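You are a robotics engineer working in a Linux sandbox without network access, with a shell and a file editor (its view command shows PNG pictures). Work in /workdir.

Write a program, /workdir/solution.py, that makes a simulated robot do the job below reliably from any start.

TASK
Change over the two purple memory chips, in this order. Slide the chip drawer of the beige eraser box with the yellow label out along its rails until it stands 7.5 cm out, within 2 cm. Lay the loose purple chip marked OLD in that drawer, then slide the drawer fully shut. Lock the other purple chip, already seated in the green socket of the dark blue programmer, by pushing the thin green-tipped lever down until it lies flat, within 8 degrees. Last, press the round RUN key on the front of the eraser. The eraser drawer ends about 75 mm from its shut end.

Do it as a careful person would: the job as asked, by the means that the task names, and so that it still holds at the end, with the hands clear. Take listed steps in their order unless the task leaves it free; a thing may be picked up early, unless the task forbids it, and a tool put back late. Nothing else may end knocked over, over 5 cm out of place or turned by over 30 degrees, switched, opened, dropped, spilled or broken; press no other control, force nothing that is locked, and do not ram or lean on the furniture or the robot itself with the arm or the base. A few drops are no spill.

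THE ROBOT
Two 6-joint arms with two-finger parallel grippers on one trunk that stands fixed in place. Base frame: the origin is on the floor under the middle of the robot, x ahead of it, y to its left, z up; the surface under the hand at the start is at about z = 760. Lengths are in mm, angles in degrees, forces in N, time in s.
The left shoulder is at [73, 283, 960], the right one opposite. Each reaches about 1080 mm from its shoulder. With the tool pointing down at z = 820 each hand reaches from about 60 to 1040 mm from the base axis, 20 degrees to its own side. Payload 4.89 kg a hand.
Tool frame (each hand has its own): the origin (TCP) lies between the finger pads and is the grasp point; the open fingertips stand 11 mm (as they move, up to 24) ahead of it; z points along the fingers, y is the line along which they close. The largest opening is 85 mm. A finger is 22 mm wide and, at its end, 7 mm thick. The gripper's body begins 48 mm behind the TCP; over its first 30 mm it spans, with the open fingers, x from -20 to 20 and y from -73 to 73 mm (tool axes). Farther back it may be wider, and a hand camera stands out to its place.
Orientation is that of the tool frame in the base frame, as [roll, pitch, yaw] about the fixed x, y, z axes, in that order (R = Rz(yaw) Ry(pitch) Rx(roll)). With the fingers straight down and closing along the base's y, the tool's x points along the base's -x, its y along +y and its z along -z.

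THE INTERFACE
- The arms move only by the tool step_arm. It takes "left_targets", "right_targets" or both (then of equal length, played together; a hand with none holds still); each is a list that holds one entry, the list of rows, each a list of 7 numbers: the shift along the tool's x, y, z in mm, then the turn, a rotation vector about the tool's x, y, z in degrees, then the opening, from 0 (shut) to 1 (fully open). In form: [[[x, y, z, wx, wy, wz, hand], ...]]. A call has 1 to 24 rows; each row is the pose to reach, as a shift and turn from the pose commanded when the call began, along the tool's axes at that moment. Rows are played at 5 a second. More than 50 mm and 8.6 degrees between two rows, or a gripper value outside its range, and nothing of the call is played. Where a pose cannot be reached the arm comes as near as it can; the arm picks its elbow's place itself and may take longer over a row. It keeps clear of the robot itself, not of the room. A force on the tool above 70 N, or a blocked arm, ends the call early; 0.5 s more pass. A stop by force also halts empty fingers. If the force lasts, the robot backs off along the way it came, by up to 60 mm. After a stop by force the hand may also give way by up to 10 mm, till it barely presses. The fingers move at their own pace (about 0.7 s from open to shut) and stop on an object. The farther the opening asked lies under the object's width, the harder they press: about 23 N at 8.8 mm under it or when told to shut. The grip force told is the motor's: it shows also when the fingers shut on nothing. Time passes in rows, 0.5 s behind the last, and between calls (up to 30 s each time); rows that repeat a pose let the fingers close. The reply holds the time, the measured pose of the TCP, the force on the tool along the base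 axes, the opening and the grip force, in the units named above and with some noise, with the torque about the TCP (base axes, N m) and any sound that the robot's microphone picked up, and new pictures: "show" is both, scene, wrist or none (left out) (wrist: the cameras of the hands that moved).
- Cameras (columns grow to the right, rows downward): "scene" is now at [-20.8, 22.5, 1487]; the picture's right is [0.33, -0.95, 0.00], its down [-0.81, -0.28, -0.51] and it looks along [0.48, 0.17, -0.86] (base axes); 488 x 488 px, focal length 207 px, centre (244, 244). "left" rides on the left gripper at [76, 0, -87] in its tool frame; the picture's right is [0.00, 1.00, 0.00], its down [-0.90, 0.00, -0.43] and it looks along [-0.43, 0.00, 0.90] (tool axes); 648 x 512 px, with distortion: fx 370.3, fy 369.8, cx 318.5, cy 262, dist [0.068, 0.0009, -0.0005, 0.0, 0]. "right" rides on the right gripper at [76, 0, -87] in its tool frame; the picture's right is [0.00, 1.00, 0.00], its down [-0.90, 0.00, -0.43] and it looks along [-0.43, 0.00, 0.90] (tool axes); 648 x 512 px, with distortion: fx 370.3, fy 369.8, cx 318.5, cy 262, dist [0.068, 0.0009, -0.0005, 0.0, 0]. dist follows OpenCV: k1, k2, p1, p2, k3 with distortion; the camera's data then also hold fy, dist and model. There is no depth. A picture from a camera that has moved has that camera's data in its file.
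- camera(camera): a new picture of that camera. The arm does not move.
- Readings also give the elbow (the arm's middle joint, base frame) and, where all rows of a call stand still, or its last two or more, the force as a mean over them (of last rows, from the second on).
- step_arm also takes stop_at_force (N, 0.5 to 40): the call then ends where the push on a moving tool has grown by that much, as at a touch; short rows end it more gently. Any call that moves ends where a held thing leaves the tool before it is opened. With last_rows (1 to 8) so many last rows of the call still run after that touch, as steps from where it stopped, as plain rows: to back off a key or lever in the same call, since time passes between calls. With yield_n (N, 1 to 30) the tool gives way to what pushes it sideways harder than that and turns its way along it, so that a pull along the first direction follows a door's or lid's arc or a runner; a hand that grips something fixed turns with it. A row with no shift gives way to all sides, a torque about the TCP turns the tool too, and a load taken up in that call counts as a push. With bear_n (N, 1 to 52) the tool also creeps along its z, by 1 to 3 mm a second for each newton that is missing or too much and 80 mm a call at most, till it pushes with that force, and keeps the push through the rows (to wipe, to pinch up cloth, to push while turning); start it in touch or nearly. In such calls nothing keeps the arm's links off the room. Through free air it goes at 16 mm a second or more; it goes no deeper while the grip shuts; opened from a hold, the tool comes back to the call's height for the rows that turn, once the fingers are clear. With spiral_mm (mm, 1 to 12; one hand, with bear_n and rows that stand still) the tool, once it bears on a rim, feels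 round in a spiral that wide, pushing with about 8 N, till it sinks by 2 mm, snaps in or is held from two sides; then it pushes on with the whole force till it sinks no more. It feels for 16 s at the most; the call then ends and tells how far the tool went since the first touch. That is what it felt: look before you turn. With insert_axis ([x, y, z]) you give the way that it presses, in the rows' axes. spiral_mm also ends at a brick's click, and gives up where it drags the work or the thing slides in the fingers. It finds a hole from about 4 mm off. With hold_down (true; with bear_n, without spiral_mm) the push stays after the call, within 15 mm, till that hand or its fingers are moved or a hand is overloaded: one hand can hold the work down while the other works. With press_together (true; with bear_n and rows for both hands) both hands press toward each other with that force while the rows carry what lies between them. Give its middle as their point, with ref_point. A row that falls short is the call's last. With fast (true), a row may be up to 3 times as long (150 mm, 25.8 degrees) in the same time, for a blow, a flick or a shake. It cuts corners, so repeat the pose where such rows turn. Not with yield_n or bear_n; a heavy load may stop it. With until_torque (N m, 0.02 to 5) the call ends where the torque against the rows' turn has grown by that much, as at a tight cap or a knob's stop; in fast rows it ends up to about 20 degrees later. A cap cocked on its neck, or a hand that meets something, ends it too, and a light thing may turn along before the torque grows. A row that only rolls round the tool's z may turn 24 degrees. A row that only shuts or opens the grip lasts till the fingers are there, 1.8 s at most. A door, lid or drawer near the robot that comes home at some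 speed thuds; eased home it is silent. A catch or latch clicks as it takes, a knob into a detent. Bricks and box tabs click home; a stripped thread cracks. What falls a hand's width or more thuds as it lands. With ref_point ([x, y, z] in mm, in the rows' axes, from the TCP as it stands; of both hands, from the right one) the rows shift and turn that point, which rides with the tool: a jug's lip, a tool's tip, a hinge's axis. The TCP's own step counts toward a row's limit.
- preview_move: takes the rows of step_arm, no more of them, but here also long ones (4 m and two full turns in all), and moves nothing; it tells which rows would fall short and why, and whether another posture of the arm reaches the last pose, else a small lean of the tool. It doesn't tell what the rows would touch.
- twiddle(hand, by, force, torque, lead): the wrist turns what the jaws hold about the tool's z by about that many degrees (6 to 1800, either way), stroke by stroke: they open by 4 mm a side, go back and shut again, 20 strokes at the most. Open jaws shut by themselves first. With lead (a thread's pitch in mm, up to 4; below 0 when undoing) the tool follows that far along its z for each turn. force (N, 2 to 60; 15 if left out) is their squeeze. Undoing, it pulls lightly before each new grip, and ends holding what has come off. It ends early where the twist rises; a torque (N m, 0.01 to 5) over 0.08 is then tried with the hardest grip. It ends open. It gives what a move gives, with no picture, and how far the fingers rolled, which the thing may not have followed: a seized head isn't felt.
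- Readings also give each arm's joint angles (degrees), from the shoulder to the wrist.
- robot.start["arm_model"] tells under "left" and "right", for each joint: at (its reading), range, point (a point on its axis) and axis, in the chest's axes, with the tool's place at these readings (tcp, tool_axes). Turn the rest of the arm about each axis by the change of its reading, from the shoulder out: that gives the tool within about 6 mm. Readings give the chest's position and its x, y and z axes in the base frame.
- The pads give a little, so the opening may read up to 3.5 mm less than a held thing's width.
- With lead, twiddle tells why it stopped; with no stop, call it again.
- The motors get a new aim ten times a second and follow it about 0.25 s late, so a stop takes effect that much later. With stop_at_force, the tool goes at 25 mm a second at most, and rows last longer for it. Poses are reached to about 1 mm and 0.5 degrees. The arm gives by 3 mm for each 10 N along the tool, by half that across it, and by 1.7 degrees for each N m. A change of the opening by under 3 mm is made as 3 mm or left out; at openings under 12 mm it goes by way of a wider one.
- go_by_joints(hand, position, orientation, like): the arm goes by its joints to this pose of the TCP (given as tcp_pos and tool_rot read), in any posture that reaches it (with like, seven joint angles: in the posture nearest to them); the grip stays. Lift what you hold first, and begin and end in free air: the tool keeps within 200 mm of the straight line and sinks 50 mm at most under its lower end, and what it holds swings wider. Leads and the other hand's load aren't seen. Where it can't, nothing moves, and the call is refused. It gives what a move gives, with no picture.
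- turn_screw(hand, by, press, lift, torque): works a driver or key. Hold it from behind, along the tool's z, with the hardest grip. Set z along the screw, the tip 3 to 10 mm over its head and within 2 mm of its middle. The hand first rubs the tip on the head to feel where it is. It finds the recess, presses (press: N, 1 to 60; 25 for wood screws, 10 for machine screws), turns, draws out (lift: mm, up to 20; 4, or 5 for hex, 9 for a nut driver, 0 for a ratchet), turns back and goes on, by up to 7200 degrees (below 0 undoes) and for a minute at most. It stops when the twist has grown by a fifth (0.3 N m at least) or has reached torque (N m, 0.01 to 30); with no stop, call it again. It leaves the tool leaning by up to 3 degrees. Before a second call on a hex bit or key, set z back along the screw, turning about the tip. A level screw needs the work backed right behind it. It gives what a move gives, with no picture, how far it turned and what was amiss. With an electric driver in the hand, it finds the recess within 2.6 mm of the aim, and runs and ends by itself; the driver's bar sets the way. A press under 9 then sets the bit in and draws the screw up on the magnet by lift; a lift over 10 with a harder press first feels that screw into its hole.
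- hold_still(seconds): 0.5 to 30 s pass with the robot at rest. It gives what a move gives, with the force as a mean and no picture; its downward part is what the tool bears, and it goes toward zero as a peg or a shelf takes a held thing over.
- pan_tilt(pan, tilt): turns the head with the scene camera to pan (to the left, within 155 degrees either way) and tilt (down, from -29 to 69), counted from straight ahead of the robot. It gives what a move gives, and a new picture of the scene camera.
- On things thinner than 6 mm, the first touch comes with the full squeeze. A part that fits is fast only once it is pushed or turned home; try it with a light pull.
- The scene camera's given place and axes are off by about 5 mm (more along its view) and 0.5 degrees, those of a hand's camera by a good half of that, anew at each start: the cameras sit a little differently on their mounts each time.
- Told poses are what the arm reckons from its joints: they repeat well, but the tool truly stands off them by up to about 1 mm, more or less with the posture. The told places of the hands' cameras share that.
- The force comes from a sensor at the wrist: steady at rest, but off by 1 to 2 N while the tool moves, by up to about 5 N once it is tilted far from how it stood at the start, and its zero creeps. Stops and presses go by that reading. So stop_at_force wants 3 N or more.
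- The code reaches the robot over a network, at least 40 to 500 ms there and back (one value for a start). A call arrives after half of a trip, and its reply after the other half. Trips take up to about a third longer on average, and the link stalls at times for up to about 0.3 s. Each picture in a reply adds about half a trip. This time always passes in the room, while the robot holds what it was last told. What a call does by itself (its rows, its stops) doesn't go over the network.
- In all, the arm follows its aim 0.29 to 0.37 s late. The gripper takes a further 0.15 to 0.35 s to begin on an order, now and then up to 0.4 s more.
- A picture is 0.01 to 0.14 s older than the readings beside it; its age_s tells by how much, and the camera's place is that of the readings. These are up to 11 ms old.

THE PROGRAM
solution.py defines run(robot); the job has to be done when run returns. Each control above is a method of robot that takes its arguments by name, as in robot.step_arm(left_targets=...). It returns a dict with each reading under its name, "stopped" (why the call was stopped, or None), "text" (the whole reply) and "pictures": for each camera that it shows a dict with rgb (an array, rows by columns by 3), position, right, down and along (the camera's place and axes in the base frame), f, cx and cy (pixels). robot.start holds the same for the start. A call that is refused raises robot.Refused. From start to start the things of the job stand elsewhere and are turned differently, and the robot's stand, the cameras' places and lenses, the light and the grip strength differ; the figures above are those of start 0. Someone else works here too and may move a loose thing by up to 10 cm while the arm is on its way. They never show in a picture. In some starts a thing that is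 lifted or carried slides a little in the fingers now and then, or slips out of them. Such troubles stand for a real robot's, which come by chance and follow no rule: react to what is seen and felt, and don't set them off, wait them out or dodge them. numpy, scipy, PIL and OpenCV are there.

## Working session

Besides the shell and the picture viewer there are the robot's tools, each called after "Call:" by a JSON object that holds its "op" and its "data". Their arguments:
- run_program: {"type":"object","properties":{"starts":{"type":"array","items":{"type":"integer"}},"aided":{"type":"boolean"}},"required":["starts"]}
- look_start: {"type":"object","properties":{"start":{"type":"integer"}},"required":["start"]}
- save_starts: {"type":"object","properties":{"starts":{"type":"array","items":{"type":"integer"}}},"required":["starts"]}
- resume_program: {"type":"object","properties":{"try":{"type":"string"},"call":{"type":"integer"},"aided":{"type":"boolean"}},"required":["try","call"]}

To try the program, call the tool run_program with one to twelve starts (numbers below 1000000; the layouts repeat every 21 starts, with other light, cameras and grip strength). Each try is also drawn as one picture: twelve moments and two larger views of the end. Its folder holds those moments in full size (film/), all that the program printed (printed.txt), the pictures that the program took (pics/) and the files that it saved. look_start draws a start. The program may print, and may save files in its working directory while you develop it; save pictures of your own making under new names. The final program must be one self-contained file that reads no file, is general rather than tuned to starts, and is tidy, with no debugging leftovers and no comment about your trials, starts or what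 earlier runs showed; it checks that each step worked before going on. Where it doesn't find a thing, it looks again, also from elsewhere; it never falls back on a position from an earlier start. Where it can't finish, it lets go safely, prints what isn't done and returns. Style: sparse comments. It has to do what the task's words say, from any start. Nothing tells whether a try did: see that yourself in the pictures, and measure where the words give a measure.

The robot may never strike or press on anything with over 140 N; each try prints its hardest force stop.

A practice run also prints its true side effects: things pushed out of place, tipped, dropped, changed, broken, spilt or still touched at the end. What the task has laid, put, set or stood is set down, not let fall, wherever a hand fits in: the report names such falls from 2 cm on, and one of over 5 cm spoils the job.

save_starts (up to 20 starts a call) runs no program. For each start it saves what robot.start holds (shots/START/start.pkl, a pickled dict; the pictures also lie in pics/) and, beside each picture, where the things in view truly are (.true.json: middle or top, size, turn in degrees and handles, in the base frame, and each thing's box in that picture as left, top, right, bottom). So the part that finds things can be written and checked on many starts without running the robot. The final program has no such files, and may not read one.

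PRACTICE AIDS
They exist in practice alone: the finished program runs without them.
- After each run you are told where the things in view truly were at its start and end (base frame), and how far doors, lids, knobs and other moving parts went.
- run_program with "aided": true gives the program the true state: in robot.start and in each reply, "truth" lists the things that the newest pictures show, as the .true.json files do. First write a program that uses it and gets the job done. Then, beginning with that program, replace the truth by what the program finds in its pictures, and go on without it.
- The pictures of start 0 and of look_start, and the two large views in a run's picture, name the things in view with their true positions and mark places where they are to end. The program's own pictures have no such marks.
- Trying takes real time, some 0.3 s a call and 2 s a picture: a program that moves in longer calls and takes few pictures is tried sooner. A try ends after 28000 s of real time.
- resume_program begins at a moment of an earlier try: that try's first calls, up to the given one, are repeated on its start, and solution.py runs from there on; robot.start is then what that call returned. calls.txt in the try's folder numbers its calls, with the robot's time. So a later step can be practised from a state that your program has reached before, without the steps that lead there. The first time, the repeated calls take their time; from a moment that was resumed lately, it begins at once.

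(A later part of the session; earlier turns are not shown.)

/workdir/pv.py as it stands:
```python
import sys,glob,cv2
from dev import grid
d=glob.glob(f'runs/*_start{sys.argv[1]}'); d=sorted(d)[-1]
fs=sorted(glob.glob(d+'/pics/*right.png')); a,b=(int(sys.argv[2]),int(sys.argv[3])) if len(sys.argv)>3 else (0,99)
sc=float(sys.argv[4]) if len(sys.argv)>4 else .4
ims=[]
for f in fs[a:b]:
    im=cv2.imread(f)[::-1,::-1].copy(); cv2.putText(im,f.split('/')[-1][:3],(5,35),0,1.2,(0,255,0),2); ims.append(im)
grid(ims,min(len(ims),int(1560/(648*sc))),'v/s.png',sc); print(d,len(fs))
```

Call:
{"op": "run_program", "data": {"starts": [63,65,67,69,72,73,78,79]}}

```text
start 63: the program ran to its end; ended at 151 s after 54 calls; force stops 0; side effects: none; picture: runs/008_start63/film.png
truly, at the start (base frame, mm): eraser drawer middle [835.0, 130.0, 773.0], slid to 30.0 (shut 0.0, open 85.0); used memory chip middle [360.0, -76.0, 763.0], turned -66.0 degrees; eraser tray top [820.0, 130.0, 769.0], turned -90.0 degrees; socket lever middle [605.0, 78.0, 809.0], turned to 50.0 degrees (shut 0.0, open 88.0); eraser start key middle [809.0, 88.0, 824.0], slid to -0.0 (shut 0.0, open 2.0); lamp arm middle [603.0, 179.0, 1172.0], turned to 50.0 degrees (shut 0.0, open 50.0); desk lamp switch middle [519.0, 218.0, 795.0], slid to -0.0 (shut 0.0, open 2.0); static memory chip middle [647.0, -160.0, 768.0], turned -94.0 degrees; chip tray middle [648.0, -140.0, 766.0], turned -90.0 degrees; timer chip middle [648.0, -198.0, 768.0], turned -85.0 degrees; enter key middle [727.0, -121.0, 790.0], slid to -0.0 (shut 0.0, open 2.0); memory test key middle [727.0, -167.0, 790.0], slid to -0.0 (shut 0.0, open 2.0); serial terminal middle [794.0, -144.0, 835.0], turned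 -90.0 degrees; terminal power key middle [727.0, -75.0, 790.0], slid to -0.0 (shut 0.0, open 2.0); write key middle [623.0, 12.0, 789.0], slid to -0.0 (shut 0.0, open 2.0); capture key middle [727.0, -213.0, 790.0], slid to -0.0 (shut 0.0, open 2.0)
truly, at the end (base frame, mm): eraser drawer middle [866.0, 131.0, 773.0], slid to 0.2 (shut 0.0, open 85.0); eraser tray top [851.0, 131.0, 769.0], turned -91.0 degrees; socket lever middle [599.0, 78.0, 795.0], turned to 88.0 degrees (shut 0.0, open 88.0); eraser start key middle [809.0, 89.0, 824.0], slid to -0.0 (shut 0.0, open 2.0); blank memory chip middle [645.0, 62.0, 799.0], turned -90.0 degrees; write key middle [623.0, 12.0, 789.0], slid to -0.0 (shut 0.0, open 2.0); blank check key middle [655.0, 12.0, 789.0], slid to -0.0 (shut 0.0, open 2.0); chip programmer middle [645.0, 40.0, 779.0], turned -90.0 degrees; desk lamp switch middle [519.0, 218.0, 795.0], slid to -0.0 (shut 0.0, open 2.0); terminal power key middle [727.0, -75.0, 790.0], slid to -0.0 (shut 0.0, open 2.0); programmer cable middle [748.0, -2.0, 766.0]; lamp arm middle [603.0, 179.0, 1172.0], turned to 50.0 degrees (shut 0.0, open 50.0); chip tray middle [648.0, -140.0, 766.0], turned -90.0 degrees; enter key middle [727.0, -121.0, 790.0], slid to -0.0 (shut 0.0, open 2.0); static memory chip middle [647.0, -160.0, 768.0], turned -94.0 degrees; memory test key middle [727.0, -167.0, 790.0], slid to -0.0 (shut 0.0, open 2.0)
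truly, parts that move: eraser drawer slides from 0 (shut) to 85 (open) mm: 30 at the start, -0 to 74.9 on the way, 0.2 at the end; socket lever turns from 0 (shut) to 88 (open) degrees: 50 at the start, 50 to 88 on the way, 88 at the end; eraser start key slides from 0 (shut) to 2 (open) mm: -0 at the start, -0 to 1.5 on the way, -0 at the end; lamp arm turns from 0 (shut) to 50 (open) degrees: 50 at the start, 50 to 50 on the way, 50 at the end; desk lamp switch slides from 0 (shut) to 2 (open) mm: -0 at the start, -0 to -0 on the way, -0 at the end; enter key slides from 0 (shut) to 2 (open) mm: -0 at the start, -0 to -0 on the way, -0 at the end; memory test key slides from 0 (shut) to 2 (open) mm: -0 at the start, -0 to -0 on the way, -0 at the end; terminal power key slides from 0 (shut) to 2 (open) mm: -0 at the start, -0 to -0 on the way, -0 at the end
all steps done

start 65: the program ran to its end; ended at 138 s after 54 calls; force stops 0; side effects: none; picture: runs/008_start65/film.png
truly, at the start (base frame, mm): eraser drawer middle [935.0, 30.0, 773.0], slid to 30.0 (shut 0.0, open 85.0); used memory chip middle [661.0, -101.0, 763.0], turned -31.0 degrees; eraser tray top [920.0, 30.0, 769.0], turned -90.0 degrees; socket lever middle [705.0, -22.0, 809.0], turned to 50.0 degrees (shut 0.0, open 88.0); eraser start key middle [909.0, -12.0, 824.0], slid to -0.0 (shut 0.0, open 2.0); lamp arm middle [703.0, 79.0, 1172.0], turned to 50.0 degrees (shut 0.0, open 50.0); desk lamp switch middle [619.0, 118.0, 795.0], slid to -0.0 (shut 0.0, open 2.0); black wire reel middle [670.0, 402.0, 1046.0], turned -90.0 degrees; green wire reel middle [650.0, 478.0, 1046.0], turned -90.0 degrees; write key middle [723.0, -88.0, 789.0], slid to -0.0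 (shut 0.0, open 2.0); static memory chip middle [747.0, -260.0, 768.0], turned -94.0 degrees; chip tray middle [748.0, -240.0, 766.0], turned -90.0 degrees; timer chip middle [748.0, -298.0, 768.0], turned -85.0 degrees; blank check key middle [755.0, -88.0, 789.0], slid to -0.0 (shut 0.0, open 2.0); blank memory chip middle [745.0, -38.0, 799.0], turned -90.0 degrees; enter key middle [827.0, -221.0, 790.0], slid to -0.0 (shut 0.0, open 2.0)
truly, at the end (base frame, mm): eraser drawer middle [965.0, 30.0, 773.0], slid to 0.0 (shut 0.0, open 85.0); used memory chip middle [950.0, 30.0, 774.0], turned -91.0 degrees; eraser tray top [950.0, 30.0, 769.0], turned -90.0 degrees; socket lever middle [699.0, -22.0, 795.0], turned to 88.0 degrees (shut 0.0, open 88.0); eraser start key middle [909.0, -12.0, 824.0], slid to -0.0 (shut 0.0, open 2.0); blank memory chip middle [745.0, -38.0, 799.0], turned -90.0 degrees; write key middle [723.0, -88.0, 789.0], slid to -0.0 (shut 0.0, open 2.0); blank check key middle [755.0, -88.0, 789.0], slid to -0.0 (shut 0.0, open 2.0); chip programmer middle [745.0, -60.0, 779.0], turned -90.0 degrees; desk lamp switch middle [619.0, 118.0, 795.0], slid to -0.0 (shut 0.0, open 2.0); lamp arm middle [703.0, 79.0, 1172.0], turned to 50.0 degrees (shut 0.0, open 50.0); terminal power key middle [827.0, -175.0, 790.0], slid to -0.0 (shut 0.0, open 2.0); programmer cable middle [848.0, -102.0, 766.0]; black wire reel middle [670.0, 402.0, 1046.0], turned -90.0 degrees; chip tray middle [748.0, -240.0, 766.0], turned -90.0 degrees; enter key middle [827.0, -221.0, 790.0], slid to -0.0 (shut 0.0, open 2.0)
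truly, parts that move: eraser drawer slides from 0 (shut) to 85 (open) mm: 30 at the start, -0 to 73.9 on the way, 0 at the end; socket lever turns from 0 (shut) to 88 (open) degrees: 50 at the start, 50 to 88 on the way, 88 at the end; eraser start key slides from 0 (shut) to 2 (open) mm: -0 at the start, -0 to 1.5 on the way, -0 at the end; lamp arm turns from 0 (shut) to 50 (open) degrees: 50 at the start, 50 to 50 on the way, 50 at the end; desk lamp switch slides from 0 (shut) to 2 (open) mm: -0 at the start, -0 to -0 on the way, -0 at the end; write key slides from 0 (shut) to 2 (open) mm: -0 at the start, -0 to -0 on the way, -0 at the end; blank check key slides from 0 (shut) to 2 (open) mm: -0 at the start, -0 to -0 on the way, -0 at the end; enter key slides from 0 (shut) to 2 (open) mm: -0 at the start, -0 to -0 on the way, -0 at the end
all steps done

start 67: the program ran to its end; ended at 173 s after 63 calls; force stops 0; side effects: none; picture: runs/008_start67/film.png
truly, at the start (base frame, mm): eraser drawer middle [935.0, 80.0, 773.0], slid to 30.0 (shut 0.0, open 85.0); used memory chip middle [483.0, -144.0, 763.0], turned -134.0 degrees; eraser tray top [920.0, 80.0, 769.0], turned -90.0 degrees; socket lever middle [705.0, 28.0, 809.0], turned to 50.0 degrees (shut 0.0, open 88.0); eraser start key middle [909.0, 38.0, 824.0], slid to -0.0 (shut 0.0, open 2.0); lamp arm middle [703.0, 129.0, 1172.0], turned to 50.0 degrees (shut 0.0, open 50.0); green wire reel middle [650.0, 528.0, 1046.0], turned -90.0 degrees; desk lamp switch middle [619.0, 168.0, 795.0], slid to -0.0 (shut 0.0, open 2.0); static memory chip middle [747.0, -210.0, 768.0], turned -94.0 degrees; timer chip middle [748.0, -248.0, 768.0], turned -85.0 degrees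; chip tray middle [748.0, -190.0, 766.0], turned -90.0 degrees; write key middle [723.0, -38.0, 789.0], slid to -0.0 (shut 0.0, open 2.0); steel tweezers middle [768.0, -314.0, 764.0], turned -6.0 degrees; tweezer leg middle [760.0, -309.0, 763.0], turned to 0.0 degrees (shut 0.0, open 4.0); yellow wire reel middle [670.0, 604.0, 1046.0], turned -90.0 degrees; blank check key middle [755.0, -38.0, 789.0], slid to -0.0 (shut 0.0, open 2.0)
truly, at the end (base frame, mm): eraser drawer middle [965.0, 80.0, 773.0], slid to 0.0 (shut 0.0, open 85.0); eraser tray top [950.0, 80.0, 769.0], turned -90.0 degrees; socket lever middle [699.0, 28.0, 795.0], turned to 88.0 degrees (shut 0.0, open 88.0); eraser start key middle [909.0, 38.0, 824.0], slid to -0.0 (shut 0.0, open 2.0); blank memory chip middle [745.0, 12.0, 799.0], turned -90.0 degrees; write key middle [723.0, -38.0, 789.0], slid to -0.0 (shut 0.0, open 2.0); blank check key middle [755.0, -38.0, 789.0], slid to -0.0 (shut 0.0, open 2.0); chip programmer middle [745.0, -10.0, 779.0], turned -90.0 degrees; desk lamp switch middle [619.0, 168.0, 795.0], slid to -0.0 (shut 0.0, open 2.0); terminal power key middle [827.0, -125.0, 790.0], slid to -0.0 (shut 0.0, open 2.0); programmer cable middle [848.0, -52.0, 766.0]; chip tray middle [748.0, -190.0, 766.0], turned -90.0 degrees; lamp arm middle [703.0, 129.0, 1172.0], turned to 50.0 degrees (shut 0.0, open 50.0); enter key middle [827.0, -171.0, 790.0], slid to -0.0 (shut 0.0, open 2.0); static memory chip middle [747.0, -210.0, 768.0], turned -94.0 degrees; green wire reel middle [650.0, 528.0, 1046.0], turned -90.0 degrees
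truly, parts that move: eraser drawer slides from 0 (shut) to 85 (open) mm: 30 at the start, -0 to 70.9 on the way, 0 at the end; socket lever turns from 0 (shut) to 88 (open) degrees: 50 at the start, 50 to 88 on the way, 88 at the end; eraser start key slides from 0 (shut) to 2 (open) mm: -0 at the start, -0 to 1.5 on the way, -0 at the end; lamp arm turns from 0 (shut) to 50 (open) degrees: 50 at the start, 50 to 50 on the way, 50 at the end; desk lamp switch slides from 0 (shut) to 2 (open) mm: -0 at the start, -0 to -0 on the way, -0 at the end; write key slides from 0 (shut) to 2 (open) mm: -0 at the start, -0 to -0 on the way, -0 at the end; tweezer leg turns from 0 (shut) to 4 (open) degrees: 0 at the start, 0 to 0 on the way, 0 at the end; blank check key slides from 0 (shut) to 2 (open) mm: -0 at the start, -0 to -0 on the way, -0 at the end
all steps done

start 69: the program ran to its end; ended at 152 s after 54 calls; force stops 0; side effects: none; picture: runs/008_start69/film.png
truly, at the start (base frame, mm): eraser drawer middle [935.0, 30.0, 773.0], slid to 30.0 (shut 0.0, open 85.0); used memory chip middle [539.0, -148.0, 763.0], turned -106.0 degrees; eraser tray top [920.0, 30.0, 769.0], turned -90.0 degrees; socket lever middle [705.0, -22.0, 809.0], turned to 50.0 degrees (shut 0.0, open 88.0); black wire reel middle [670.0, 402.0, 1046.0], turned -90.0 degrees; green wire reel middle [650.0, 478.0, 1046.0], turned -90.0 degrees; static memory chip middle [747.0, -260.0, 768.0], turned -94.0 degrees; timer chip middle [748.0, -298.0, 768.0], turned -85.0 degrees; chip tray middle [748.0, -240.0, 766.0], turned -90.0 degrees; steel tweezers middle [768.0, -364.0, 764.0], turned -6.0 degrees; lamp arm middle [703.0, 79.0, 1172.0], turned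 to 50.0 degrees (shut 0.0, open 50.0); memory test key middle [827.0, -267.0, 790.0], slid to -0.0 (shut 0.0, open 2.0); tweezer leg middle [760.0, -359.0, 763.0], turned to 0.0 degrees (shut 0.0, open 4.0); capture key middle [827.0, -313.0, 790.0], slid to -0.0 (shut 0.0, open 2.0); enter key middle [827.0, -221.0, 790.0], slid to -0.0 (shut 0.0, open 2.0); write key middle [723.0, -88.0, 789.0], slid to -0.0 (shut 0.0, open 2.0)
truly, at the end (base frame, mm): eraser drawer middle [965.0, 30.0, 773.0], slid to 0.0 (shut 0.0, open 85.0); eraser tray top [950.0, 31.0, 769.0], turned -90.0 degrees; socket lever middle [699.0, -22.0, 795.0], turned to 88.0 degrees (shut 0.0, open 88.0); eraser start key middle [909.0, -11.0, 824.0], slid to -0.0 (shut 0.0, open 2.0); blank memory chip middle [745.0, -38.0, 799.0], turned -90.0 degrees; write key middle [723.0, -88.0, 789.0], slid to -0.0 (shut 0.0, open 2.0); blank check key middle [755.0, -88.0, 789.0], slid to -0.0 (shut 0.0, open 2.0); chip programmer middle [745.0, -60.0, 779.0], turned -90.0 degrees; desk lamp switch middle [619.0, 118.0, 795.0], slid to -0.0 (shut 0.0, open 2.0); black wire reel middle [670.0, 402.0, 1046.0], turned -90.0 degrees; terminal power key middle [827.0, -175.0, 790.0], slid to -0.0 (shut 0.0, open 2.0); programmer cable middle [848.0, -102.0, 766.0]; green wire reel middle [650.0, 478.0, 1046.0], turned -90.0 degrees; chip tray middle [748.0, -240.0, 766.0], turned -90.0 degrees; lamp arm middle [703.0, 79.0, 1172.0], turned to 50.0 degrees (shut 0.0, open 50.0); enter key middle [827.0, -221.0, 790.0], slid to -0.0 (shut 0.0, open 2.0)
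truly, parts that move: eraser drawer slides from 0 (shut) to 85 (open) mm: 30 at the start, -0 to 74.2 on the way, 0 at the end; socket lever turns from 0 (shut) to 88 (open) degrees: 50 at the start, 50 to 88 on the way, 88 at the end; lamp arm turns from 0 (shut) to 50 (open) degrees: 50 at the start, 50 to 50 on the way, 50 at the end; memory test key slides from 0 (shut) to 2 (open) mm: -0 at the start, -0 to -0 on the way, -0 at the end; tweezer leg turns from 0 (shut) to 4 (open) degrees: 0 at the start, 0 to 0 on the way, 0 at the end; capture key slides from 0 (shut) to 2 (open) mm: -0 at the start, -0 to -0 on the way, -0 at the end; enter key slides from 0 (shut) to 2 (open) mm: -0 at the start, -0 to -0 on the way, -0 at the end; write key slides from 0 (shut) to 2 (open) mm: -0 at the start, -0 to -0 on the way, -0 at the end
all steps done

start 72: the program ran to its end; ended at 167 s after 66 calls; force stops 0; side effects: none; picture: runs/008_start72/film.png
truly, at the start (base frame, mm): eraser drawer middle [935.0, 30.0, 773.0], slid to 30.0 (shut 0.0, open 85.0); used memory chip middle [446.0, 18.0, 763.0], turned 124.0 degrees; eraser tray top [920.0, 30.0, 769.0], turned -90.0 degrees; socket lever middle [705.0, -22.0, 809.0], turned to 50.0 degrees (shut 0.0, open 88.0); lamp arm middle [703.0, 79.0, 1172.0], turned to 50.0 degrees (shut 0.0, open 50.0); green wire reel middle [650.0, 478.0, 1046.0], turned -90.0 degrees; static memory chip middle [747.0, -260.0, 768.0], turned -94.0 degrees; write key middle [723.0, -88.0, 789.0], slid to -0.0 (shut 0.0, open 2.0); chip tray middle [748.0, -240.0, 766.0], turned -90.0 degrees; yellow wire reel middle [670.0, 554.0, 1046.0], turned -90.0 degrees; timer chip middle [748.0, -298.0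, 768.0], turned -85.0 degrees; blank check key middle [755.0, -88.0, 789.0], slid to -0.0 (shut 0.0, open 2.0); enter key middle [827.0, -221.0, 790.0], slid to -0.0 (shut 0.0, open 2.0); blank memory chip middle [745.0, -38.0, 799.0], turned -90.0 degrees; memory test key middle [827.0, -267.0, 790.0], slid to -0.0 (shut 0.0, open 2.0); terminal power key middle [827.0, -175.0, 790.0], slid to -0.0 (shut 0.0, open 2.0)
truly, at the end (base frame, mm): eraser drawer middle [966.0, 31.0, 773.0], slid to 0.0 (shut 0.0, open 85.0); used memory chip middle [951.0, 32.0, 774.0], turned 89.0 degrees; eraser tray top [950.0, 32.0, 769.0], turned -91.0 degrees; socket lever middle [699.0, -22.0, 795.0], turned to 88.0 degrees (shut 0.0, open 88.0); eraser start key middle [909.0, -10.0, 824.0], slid to -0.0 (shut 0.0, open 2.0); blank memory chip middle [745.0, -38.0, 799.0], turned -90.0 degrees; write key middle [723.0, -88.0, 789.0], slid to -0.0 (shut 0.0, open 2.0); blank check key middle [755.0, -88.0, 789.0], slid to -0.0 (shut 0.0, open 2.0); chip programmer middle [745.0, -60.0, 779.0], turned -90.0 degrees; desk lamp switch middle [619.0, 118.0, 795.0], slid to -0.0 (shut 0.0, open 2.0); terminal power key middle [827.0, -175.0, 790.0], slid to -0.0 (shut 0.0, open 2.0); programmer cable middle [848.0, -102.0, 766.0]; chip tray middle [748.0, -240.0, 766.0], turned -90.0 degrees; lamp arm middle [703.0, 79.0, 1172.0], turned to 50.0 degrees (shut 0.0, open 50.0); green wire reel middle [650.0, 478.0, 1046.0], turned -90.0 degrees; enter key middle [827.0, -221.0, 790.0], slid to -0.0 (shut 0.0, open 2.0)
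truly, parts that move: eraser drawer slides from 0 (shut) to 85 (open) mm: 30 at the start, -0 to 73.8 on the way, 0 at the end; socket lever turns from 0 (shut) to 88 (open) degrees: 50 at the start, 50 to 88 on the way, 88 at the end; lamp arm turns from 0 (shut) to 50 (open) degrees: 50 at the start, 50 to 50 on the way, 50 at the end; write key slides from 0 (shut) to 2 (open) mm: -0 at the start, -0 to -0 on the way, -0 at the end; blank check key slides from 0 (shut) to 2 (open) mm: -0 at the start, -0 to -0 on the way, -0 at the end; enter key slides from 0 (shut) to 2 (open) mm: -0 at the start, -0 to -0 on the way, -0 at the end; memory test key slides from 0 (shut) to 2 (open) mm: -0 at the start, -0 to -0 on the way, -0 at the end; terminal power key slides from 0 (shut) to 2 (open) mm: -0 at the start, -0 to -0 on the way, -0 at the end
setback: the chip is not where it was seen
all steps done

start 73: the program ran to its end; ended at 140 s after 53 calls; force stops 0; side effects: none; picture: runs/008_start73/film.png
truly, at the start (base frame, mm): eraser drawer middle [935.0, 30.0, 773.0], slid to 30.0 (shut 0.0, open 85.0); used memory chip middle [626.0, 68.0, 763.0], turned -157.0 degrees; eraser tray top [920.0, 30.0, 769.0], turned -90.0 degrees; socket lever middle [705.0, -22.0, 809.0], turned to 50.0 degrees (shut 0.0, open 88.0); eraser start key middle [909.0, -12.0, 824.0], slid to -0.0 (shut 0.0, open 2.0); lamp arm middle [703.0, 79.0, 1172.0], turned to 50.0 degrees (shut 0.0, open 50.0); desk lamp switch middle [619.0, 118.0, 795.0], slid to -0.0 (shut 0.0, open 2.0); write key middle [723.0, -88.0, 789.0], slid to -0.0 (shut 0.0, open 2.0); blank memory chip middle [745.0, -38.0, 799.0], turned -90.0 degrees; blank check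 key middle [755.0, -88.0, 789.0], slid to -0.0 (shut 0.0, open 2.0); red wire reel middle [650.0, 630.0, 1046.0], turned -90.0 degrees; chip programmer middle [745.0, -60.0, 779.0], turned -90.0 degrees; static memory chip middle [747.0, -260.0, 768.0], turned -94.0 degrees; chip tray middle [748.0, -240.0, 766.0], turned -90.0 degrees; timer chip middle [748.0, -298.0, 768.0], turned -85.0 degrees; terminal power key middle [827.0, -175.0, 790.0], slid to -0.0 (shut 0.0, open 2.0)
truly, at the end (base frame, mm): eraser drawer middle [967.0, 32.0, 773.0], slid to 0.0 (shut 0.0, open 85.0); used memory chip middle [950.0, 33.0, 774.0], turned 89.0 degrees; eraser tray top [952.0, 32.0, 769.0], turned -91.0 degrees; socket lever middle [699.0, -22.0, 795.0], turned to 88.0 degrees (shut 0.0, open 88.0); eraser start key middle [910.0, -9.0, 824.0], slid to -0.0 (shut 0.0, open 2.0); blank memory chip middle [745.0, -38.0, 799.0], turned -90.0 degrees; write key middle [723.0, -88.0, 789.0], slid to -0.0 (shut 0.0, open 2.0); blank check key middle [755.0, -88.0, 789.0], slid to -0.0 (shut 0.0, open 2.0); chip programmer middle [745.0, -60.0, 779.0], turned -90.0 degrees; desk lamp switch middle [619.0, 118.0, 795.0], slid to -0.0 (shut 0.0, open 2.0); programmer cable middle [848.0, -102.0, 766.0]; chip tray middle [748.0, -240.0, 766.0], turned -90.0 degrees; lamp arm middle [703.0, 79.0, 1172.0], turned to 50.0 degrees (shut 0.0, open 50.0); enter key middle [827.0, -221.0, 790.0], slid to -0.0 (shut 0.0, open 2.0); static memory chip middle [747.0, -260.0, 768.0], turned -94.0 degrees; memory test key middle [827.0, -267.0, 790.0], slid to -0.0 (shut 0.0, open 2.0)
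truly, parts that move: eraser drawer slides from 0 (shut) to 85 (open) mm: 30 at the start, -0 to 74.8 on the way, 0 at the end; socket lever turns from 0 (shut) to 88 (open) degrees: 50 at the start, 50 to 88 on the way, 88 at the end; eraser start key slides from 0 (shut) to 2 (open) mm: -0 at the start, -0 to 1.5 on the way, -0 at the end; lamp arm turns from 0 (shut) to 50 (open) degrees: 50 at the start, 50 to 50 on the way, 50 at the end; desk lamp switch slides from 0 (shut) to 2 (open) mm: -0 at the start, -0 to -0 on the way, -0 at the end; write key slides from 0 (shut) to 2 (open) mm: -0 at the start, -0 to -0 on the way, -0 at the end; blank check key slides from 0 (shut) to 2 (open) mm: -0 at the start, -0 to -0 on the way, -0 at the end; terminal power key slides from 0 (shut) to 2 (open) mm: -0 at the start, -0 to -0 on the way, -0 at the end
all steps done

start 78: the program ran to its end; ended at 163 s after 63 calls; force stops 0; side effects: none; picture: runs/008_start78/film.png
truly, at the start (base frame, mm): eraser drawer middle [935.0, -20.0, 773.0], slid to 30.0 (shut 0.0, open 85.0); used memory chip middle [666.0, -93.0, 763.0], turned 45.0 degrees; eraser tray top [920.0, -20.0, 769.0], turned -90.0 degrees; socket lever middle [705.0, -72.0, 809.0], turned to 50.0 degrees (shut 0.0, open 88.0); eraser start key middle [909.0, -62.0, 824.0], slid to -0.0 (shut 0.0, open 2.0); black wire reel middle [670.0, 352.0, 1046.0], turned -90.0 degrees; green wire reel middle [650.0, 428.0, 1046.0], turned -90.0 degrees; lamp arm middle [703.0, 29.0, 1172.0], turned to 50.0 degrees (shut 0.0, open 50.0); yellow wire reel middle [670.0, 504.0, 1046.0], turned -90.0 degrees; write key middle [723.0, -138.0, 789.0], slid to -0.0 (shut 0.0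, open 2.0); blank check key middle [755.0, -138.0, 789.0], slid to -0.0 (shut 0.0, open 2.0); blank memory chip middle [745.0, -88.0, 799.0], turned -90.0 degrees; red wire reel middle [650.0, 580.0, 1046.0], turned -90.0 degrees; static memory chip middle [747.0, -310.0, 768.0], turned -94.0 degrees; lamp shade middle [974.0, -204.0, 1209.0], turned to 0.0 degrees (shut 0.0, open 40.0); chip tray middle [748.0, -290.0, 766.0], turned -90.0 degrees
truly, at the end (base frame, mm): eraser drawer middle [965.0, -20.0, 773.0], slid to 0.1 (shut 0.0, open 85.0); used memory chip middle [947.0, -20.0, 774.0], turned 1.0 degrees; eraser tray top [950.0, -20.0, 769.0], turned -90.0 degrees; socket lever middle [699.0, -72.0, 795.0], turned to 88.0 degrees (shut 0.0, open 88.0); eraser start key middle [909.0, -62.0, 824.0], slid to -0.0 (shut 0.0, open 2.0); blank memory chip middle [745.0, -88.0, 799.0], turned -90.0 degrees; write key middle [723.0, -138.0, 789.0], slid to -0.0 (shut 0.0, open 2.0); blank check key middle [755.0, -138.0, 789.0], slid to -0.0 (shut 0.0, open 2.0); chip programmer middle [745.0, -110.0, 779.0], turned -90.0 degrees; black wire reel middle [670.0, 352.0, 1046.0], turned -90.0 degrees; desk lamp switch middle [619.0, 68.0, 795.0], slid to -0.0 (shut 0.0, open 2.0); green wire reel middle [650.0, 428.0, 1046.0], turned -90.0 degrees; terminal power key middle [827.0, -225.0, 790.0], slid to -0.0 (shut 0.0, open 2.0); programmer cable middle [848.0, -152.0, 766.0]; chip tray middle [748.0, -290.0, 766.0], turned -90.0 degrees; lamp arm middle [703.0, 29.0, 1172.0], turned to 50.0 degrees (shut 0.0, open 50.0)
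truly, parts that move: eraser drawer slides from 0 (shut) to 85 (open) mm: 30 at the start, -0 to 74.9 on the way, 0.1 at the end; socket lever turns from 0 (shut) to 88 (open) degrees: 50 at the start, 50 to 88 on the way, 88 at the end; eraser start key slides from 0 (shut) to 2 (open) mm: -0 at the start, -0 to 1.5 on the way, -0 at the end; lamp arm turns from 0 (shut) to 50 (open) degrees: 50 at the start, 50 to 50 on the way, 50 at the end; write key slides from 0 (shut) to 2 (open) mm: -0 at the start, -0 to -0 on the way, -0 at the end; blank check key slides from 0 (shut) to 2 (open) mm: -0 at the start, -0 to -0 on the way, -0 at the end; lamp shade turns from 0 (shut) to 40 (open) degrees: 0 at the start, 0 to 0 on the way, 0 at the end; terminal power key slides from 0 (shut) to 2 (open) mm: -0 at the start, -0 to -0 on the way, -0 at the end
setback: the chip is not where it was seen
all steps done

start 79: the program ran to its end; ended at 140 s after 53 calls; force stops 0; side effects: none; picture: runs/008_start79/film.png
truly, at the start (base frame, mm): eraser drawer middle [935.0, 30.0, 773.0], slid to 30.0 (shut 0.0, open 85.0); used memory chip middle [613.0, 65.0, 763.0], turned -59.0 degrees; eraser tray top [920.0, 30.0, 769.0], turned -90.0 degrees; socket lever middle [705.0, -22.0, 809.0], turned to 50.0 degrees (shut 0.0, open 88.0); eraser start key middle [909.0, -12.0, 824.0], slid to -0.0 (shut 0.0, open 2.0); lamp arm middle [703.0, 79.0, 1172.0], turned to 50.0 degrees (shut 0.0, open 50.0); black wire reel middle [670.0, 402.0, 1046.0], turned -90.0 degrees; green wire reel middle [650.0, 478.0, 1046.0], turned -90.0 degrees; desk lamp switch middle [619.0, 118.0, 795.0], slid to -0.0 (shut 0.0, open 2.0); static memory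 chip middle [747.0, -260.0, 768.0], turned -94.0 degrees; timer chip middle [748.0, -298.0, 768.0], turned -85.0 degrees; yellow wire reel middle [670.0, 554.0, 1046.0], turned -90.0 degrees; chip tray middle [748.0, -240.0, 766.0], turned -90.0 degrees; write key middle [723.0, -88.0, 789.0], slid to -0.0 (shut 0.0, open 2.0); steel tweezers middle [768.0, -364.0, 764.0], turned -6.0 degrees; tweezer leg middle [760.0, -359.0, 763.0], turned to 0.0 degrees (shut 0.0, open 4.0)
truly, at the end (base frame, mm): eraser drawer middle [965.0, 30.0, 773.0], slid to 0.0 (shut 0.0, open 85.0); used memory chip middle [951.0, 30.0, 774.0], turned -90.0 degrees; eraser tray top [950.0, 30.0, 769.0], turned -90.0 degrees; socket lever middle [699.0, -22.0, 795.0], turned to 88.0 degrees (shut 0.0, open 88.0); eraser start key middle [909.0, -13.0, 824.0], slid to -0.0 (shut 0.0, open 2.0); blank memory chip middle [745.0, -38.0, 799.0], turned -90.0 degrees; write key middle [723.0, -88.0, 789.0], slid to -0.0 (shut 0.0, open 2.0); blank check key middle [755.0, -88.0, 789.0], slid to -0.0 (shut 0.0, open 2.0); chip programmer middle [745.0, -60.0, 779.0], turned -90.0 degrees; desk lamp switch middle [619.0, 118.0, 795.0], slid to -0.0 (shut 0.0, open 2.0); lamp arm middle [703.0, 79.0, 1172.0], turned to 50.0 degrees (shut 0.0, open 50.0); terminal power key middle [827.0, -175.0, 790.0], slid to -0.0 (shut 0.0, open 2.0); black wire reel middle [670.0, 402.0, 1046.0], turned -90.0 degrees; programmer cable middle [848.0, -102.0, 766.0]; chip tray middle [748.0, -240.0, 766.0], turned -90.0 degrees; enter key middle [827.0, -221.0, 790.0], slid to -0.0 (shut 0.0, open 2.0)
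truly, parts that move: eraser drawer slides from 0 (shut) to 85 (open) mm: 30 at the start, -0 to 74.8 on the way, 0 at the end; socket lever turns from 0 (shut) to 88 (open) degrees: 50 at the start, 50 to 88 on the way, 88 at the end; eraser start key slides from 0 (shut) to 2 (open) mm: -0 at the start, -0 to 1.5 on the way, -0 at the end; lamp arm turns from 0 (shut) to 50 (open) degrees: 50 at the start, 50 to 50 on the way, 50 at the end; desk lamp switch slides from 0 (shut) to 2 (open) mm: -0 at the start, -0 to -0 on the way, -0 at the end; write key slides from 0 (shut) to 2 (open) mm: -0 at the start, -0 to -0 on the way, -0 at the end; tweezer leg turns from 0 (shut) to 4 (open) degrees: 0 at the start, 0 to 0 on the way, 0 at the end; memory test key slides from 0 (shut) to 2 (open) mm: -0 at the start, -0 to -0 on the way, -0 at the end
all steps done
```

```bash
cd /workdir && python3 marg.py 'runs/008*'; python3 pv.py 67 0 30 .38; cat runs/008_start67/calls.txt | awk '{printf "%s:%s ",$1,$2}'
```

```text
start63 bright 79 pad 0.66 0.5 far 1.0 er 0.89 dr 0.83 [29.9, 74.7, 74.5, 74.5, 0.3, 0.3, 0.0] tray [-99, 25, 25] pr [1.0, 1.0, 1.0] [48.5, 88.5] lamp 0.3 3.8
start65 bright 87 pad 0.81 0.0 far 1.0 er 0.94 dr 0.79 [30.2, 74.1, 73.8, 73.9, 0.4, 0.2, 0.5] tray [-99, 25, 25] pr [0.99, 1.0, 1.0] [48.5, 89.5] lamp 0.3 3.1
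start67 bright 93 pad 0.71 1.1 far 1.0 er 0.88 dr 0.63 [34.0, 71.0, 71.1, 71.0, 0.4, 6.4, -0.7, 0.4, 0.3] tray [-99, 21, 21] pr [1.0, 0.99, 1.0] [48.0, 89.5] lamp 0.4 2.9
start69 bright 90 pad 0.73 0.0 far 1.0 er 0.86 dr 0.93 [29.9, 73.8, 73.5, 73.7, -1.3, -1.1, -1.4] tray [-99, 25, 25] pr [1.0, 1.0, 0.99] [48.0, 90.0] lamp 0.4 2.7
start72 bright 81 pad 0.73 0.1 far 1.0 er 0.87 dr 0.66 [30.1, 73.5, 73.5, 73.6, 0.2, 0.0, -0.1] tray [-99, 21, 25] pr [0.99, 1.0, 0.99] [47.5, 89.5] lamp 0.3 3.1
start73 bright 83 pad 0.7 0.3 far 1.0 er 0.94 dr 0.74 [30.2, 74.9, 74.8, 74.8, 0.1, 0.2, -0.0] tray [-99, 25, 25] pr [0.99, 0.99, 0.98] [47.0, 87.5] lamp 0.3 2.7
start78 bright 72 pad 0.77 0.0 far 1.0 er 0.94 dr 0.84 [30.0, 74.8, 74.6, 74.7, -0.8, 0.4, 0.5] tray [-99, 25, 25] pr [1.0, 0.99, 0.99] [47.5, 90.5] lamp 0.4 2.8
start79 bright 80 pad 0.79 0.1 far 1.0 er 0.94 dr 0.66 [30.1, 74.6, 74.4, 74.4, 0.2, 0.4, 0.4] tray [-99, 25, 25] pr [0.98, 0.99, 1.0] [48.0, 88.5] lamp 0.3 3.1
runs/008_start67 17
1:5.6 2:10.5 3:13.3 4:17.0 5:20.0 6:22.1 7:24.9 8:28.9 9:31.9 10:33.5 11:35.6 12:39.6 13:42.4 14:51.1 15:53.3 16:56.0 17:59.7 18:62.6 19:64.5 20:65.7 21:67.8 22:69.4 23:72.0 24:77.5 25:80.1 26:83.2 27:86.2 28:88.4 29:90.2 30:92.1 31:94.3 32:96.5 33:99.4 34:102.0 35:106.0 36:109.1 37:111.3 38:112.8 39:115.0 40:118.0 41:120.5 42:123.2 43:125.7 44:128.7 45:132.5 46:134.0 47:136.2 48:139.1 49:141.1 50:143.3 51:146.3 52:148.5 53:150.0 54:151.6 55:153.8 56:155.3 57:157.5 58:159.9 59:162.9 60:166.1 61:167.8 62:170.0 63:172.5 
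```

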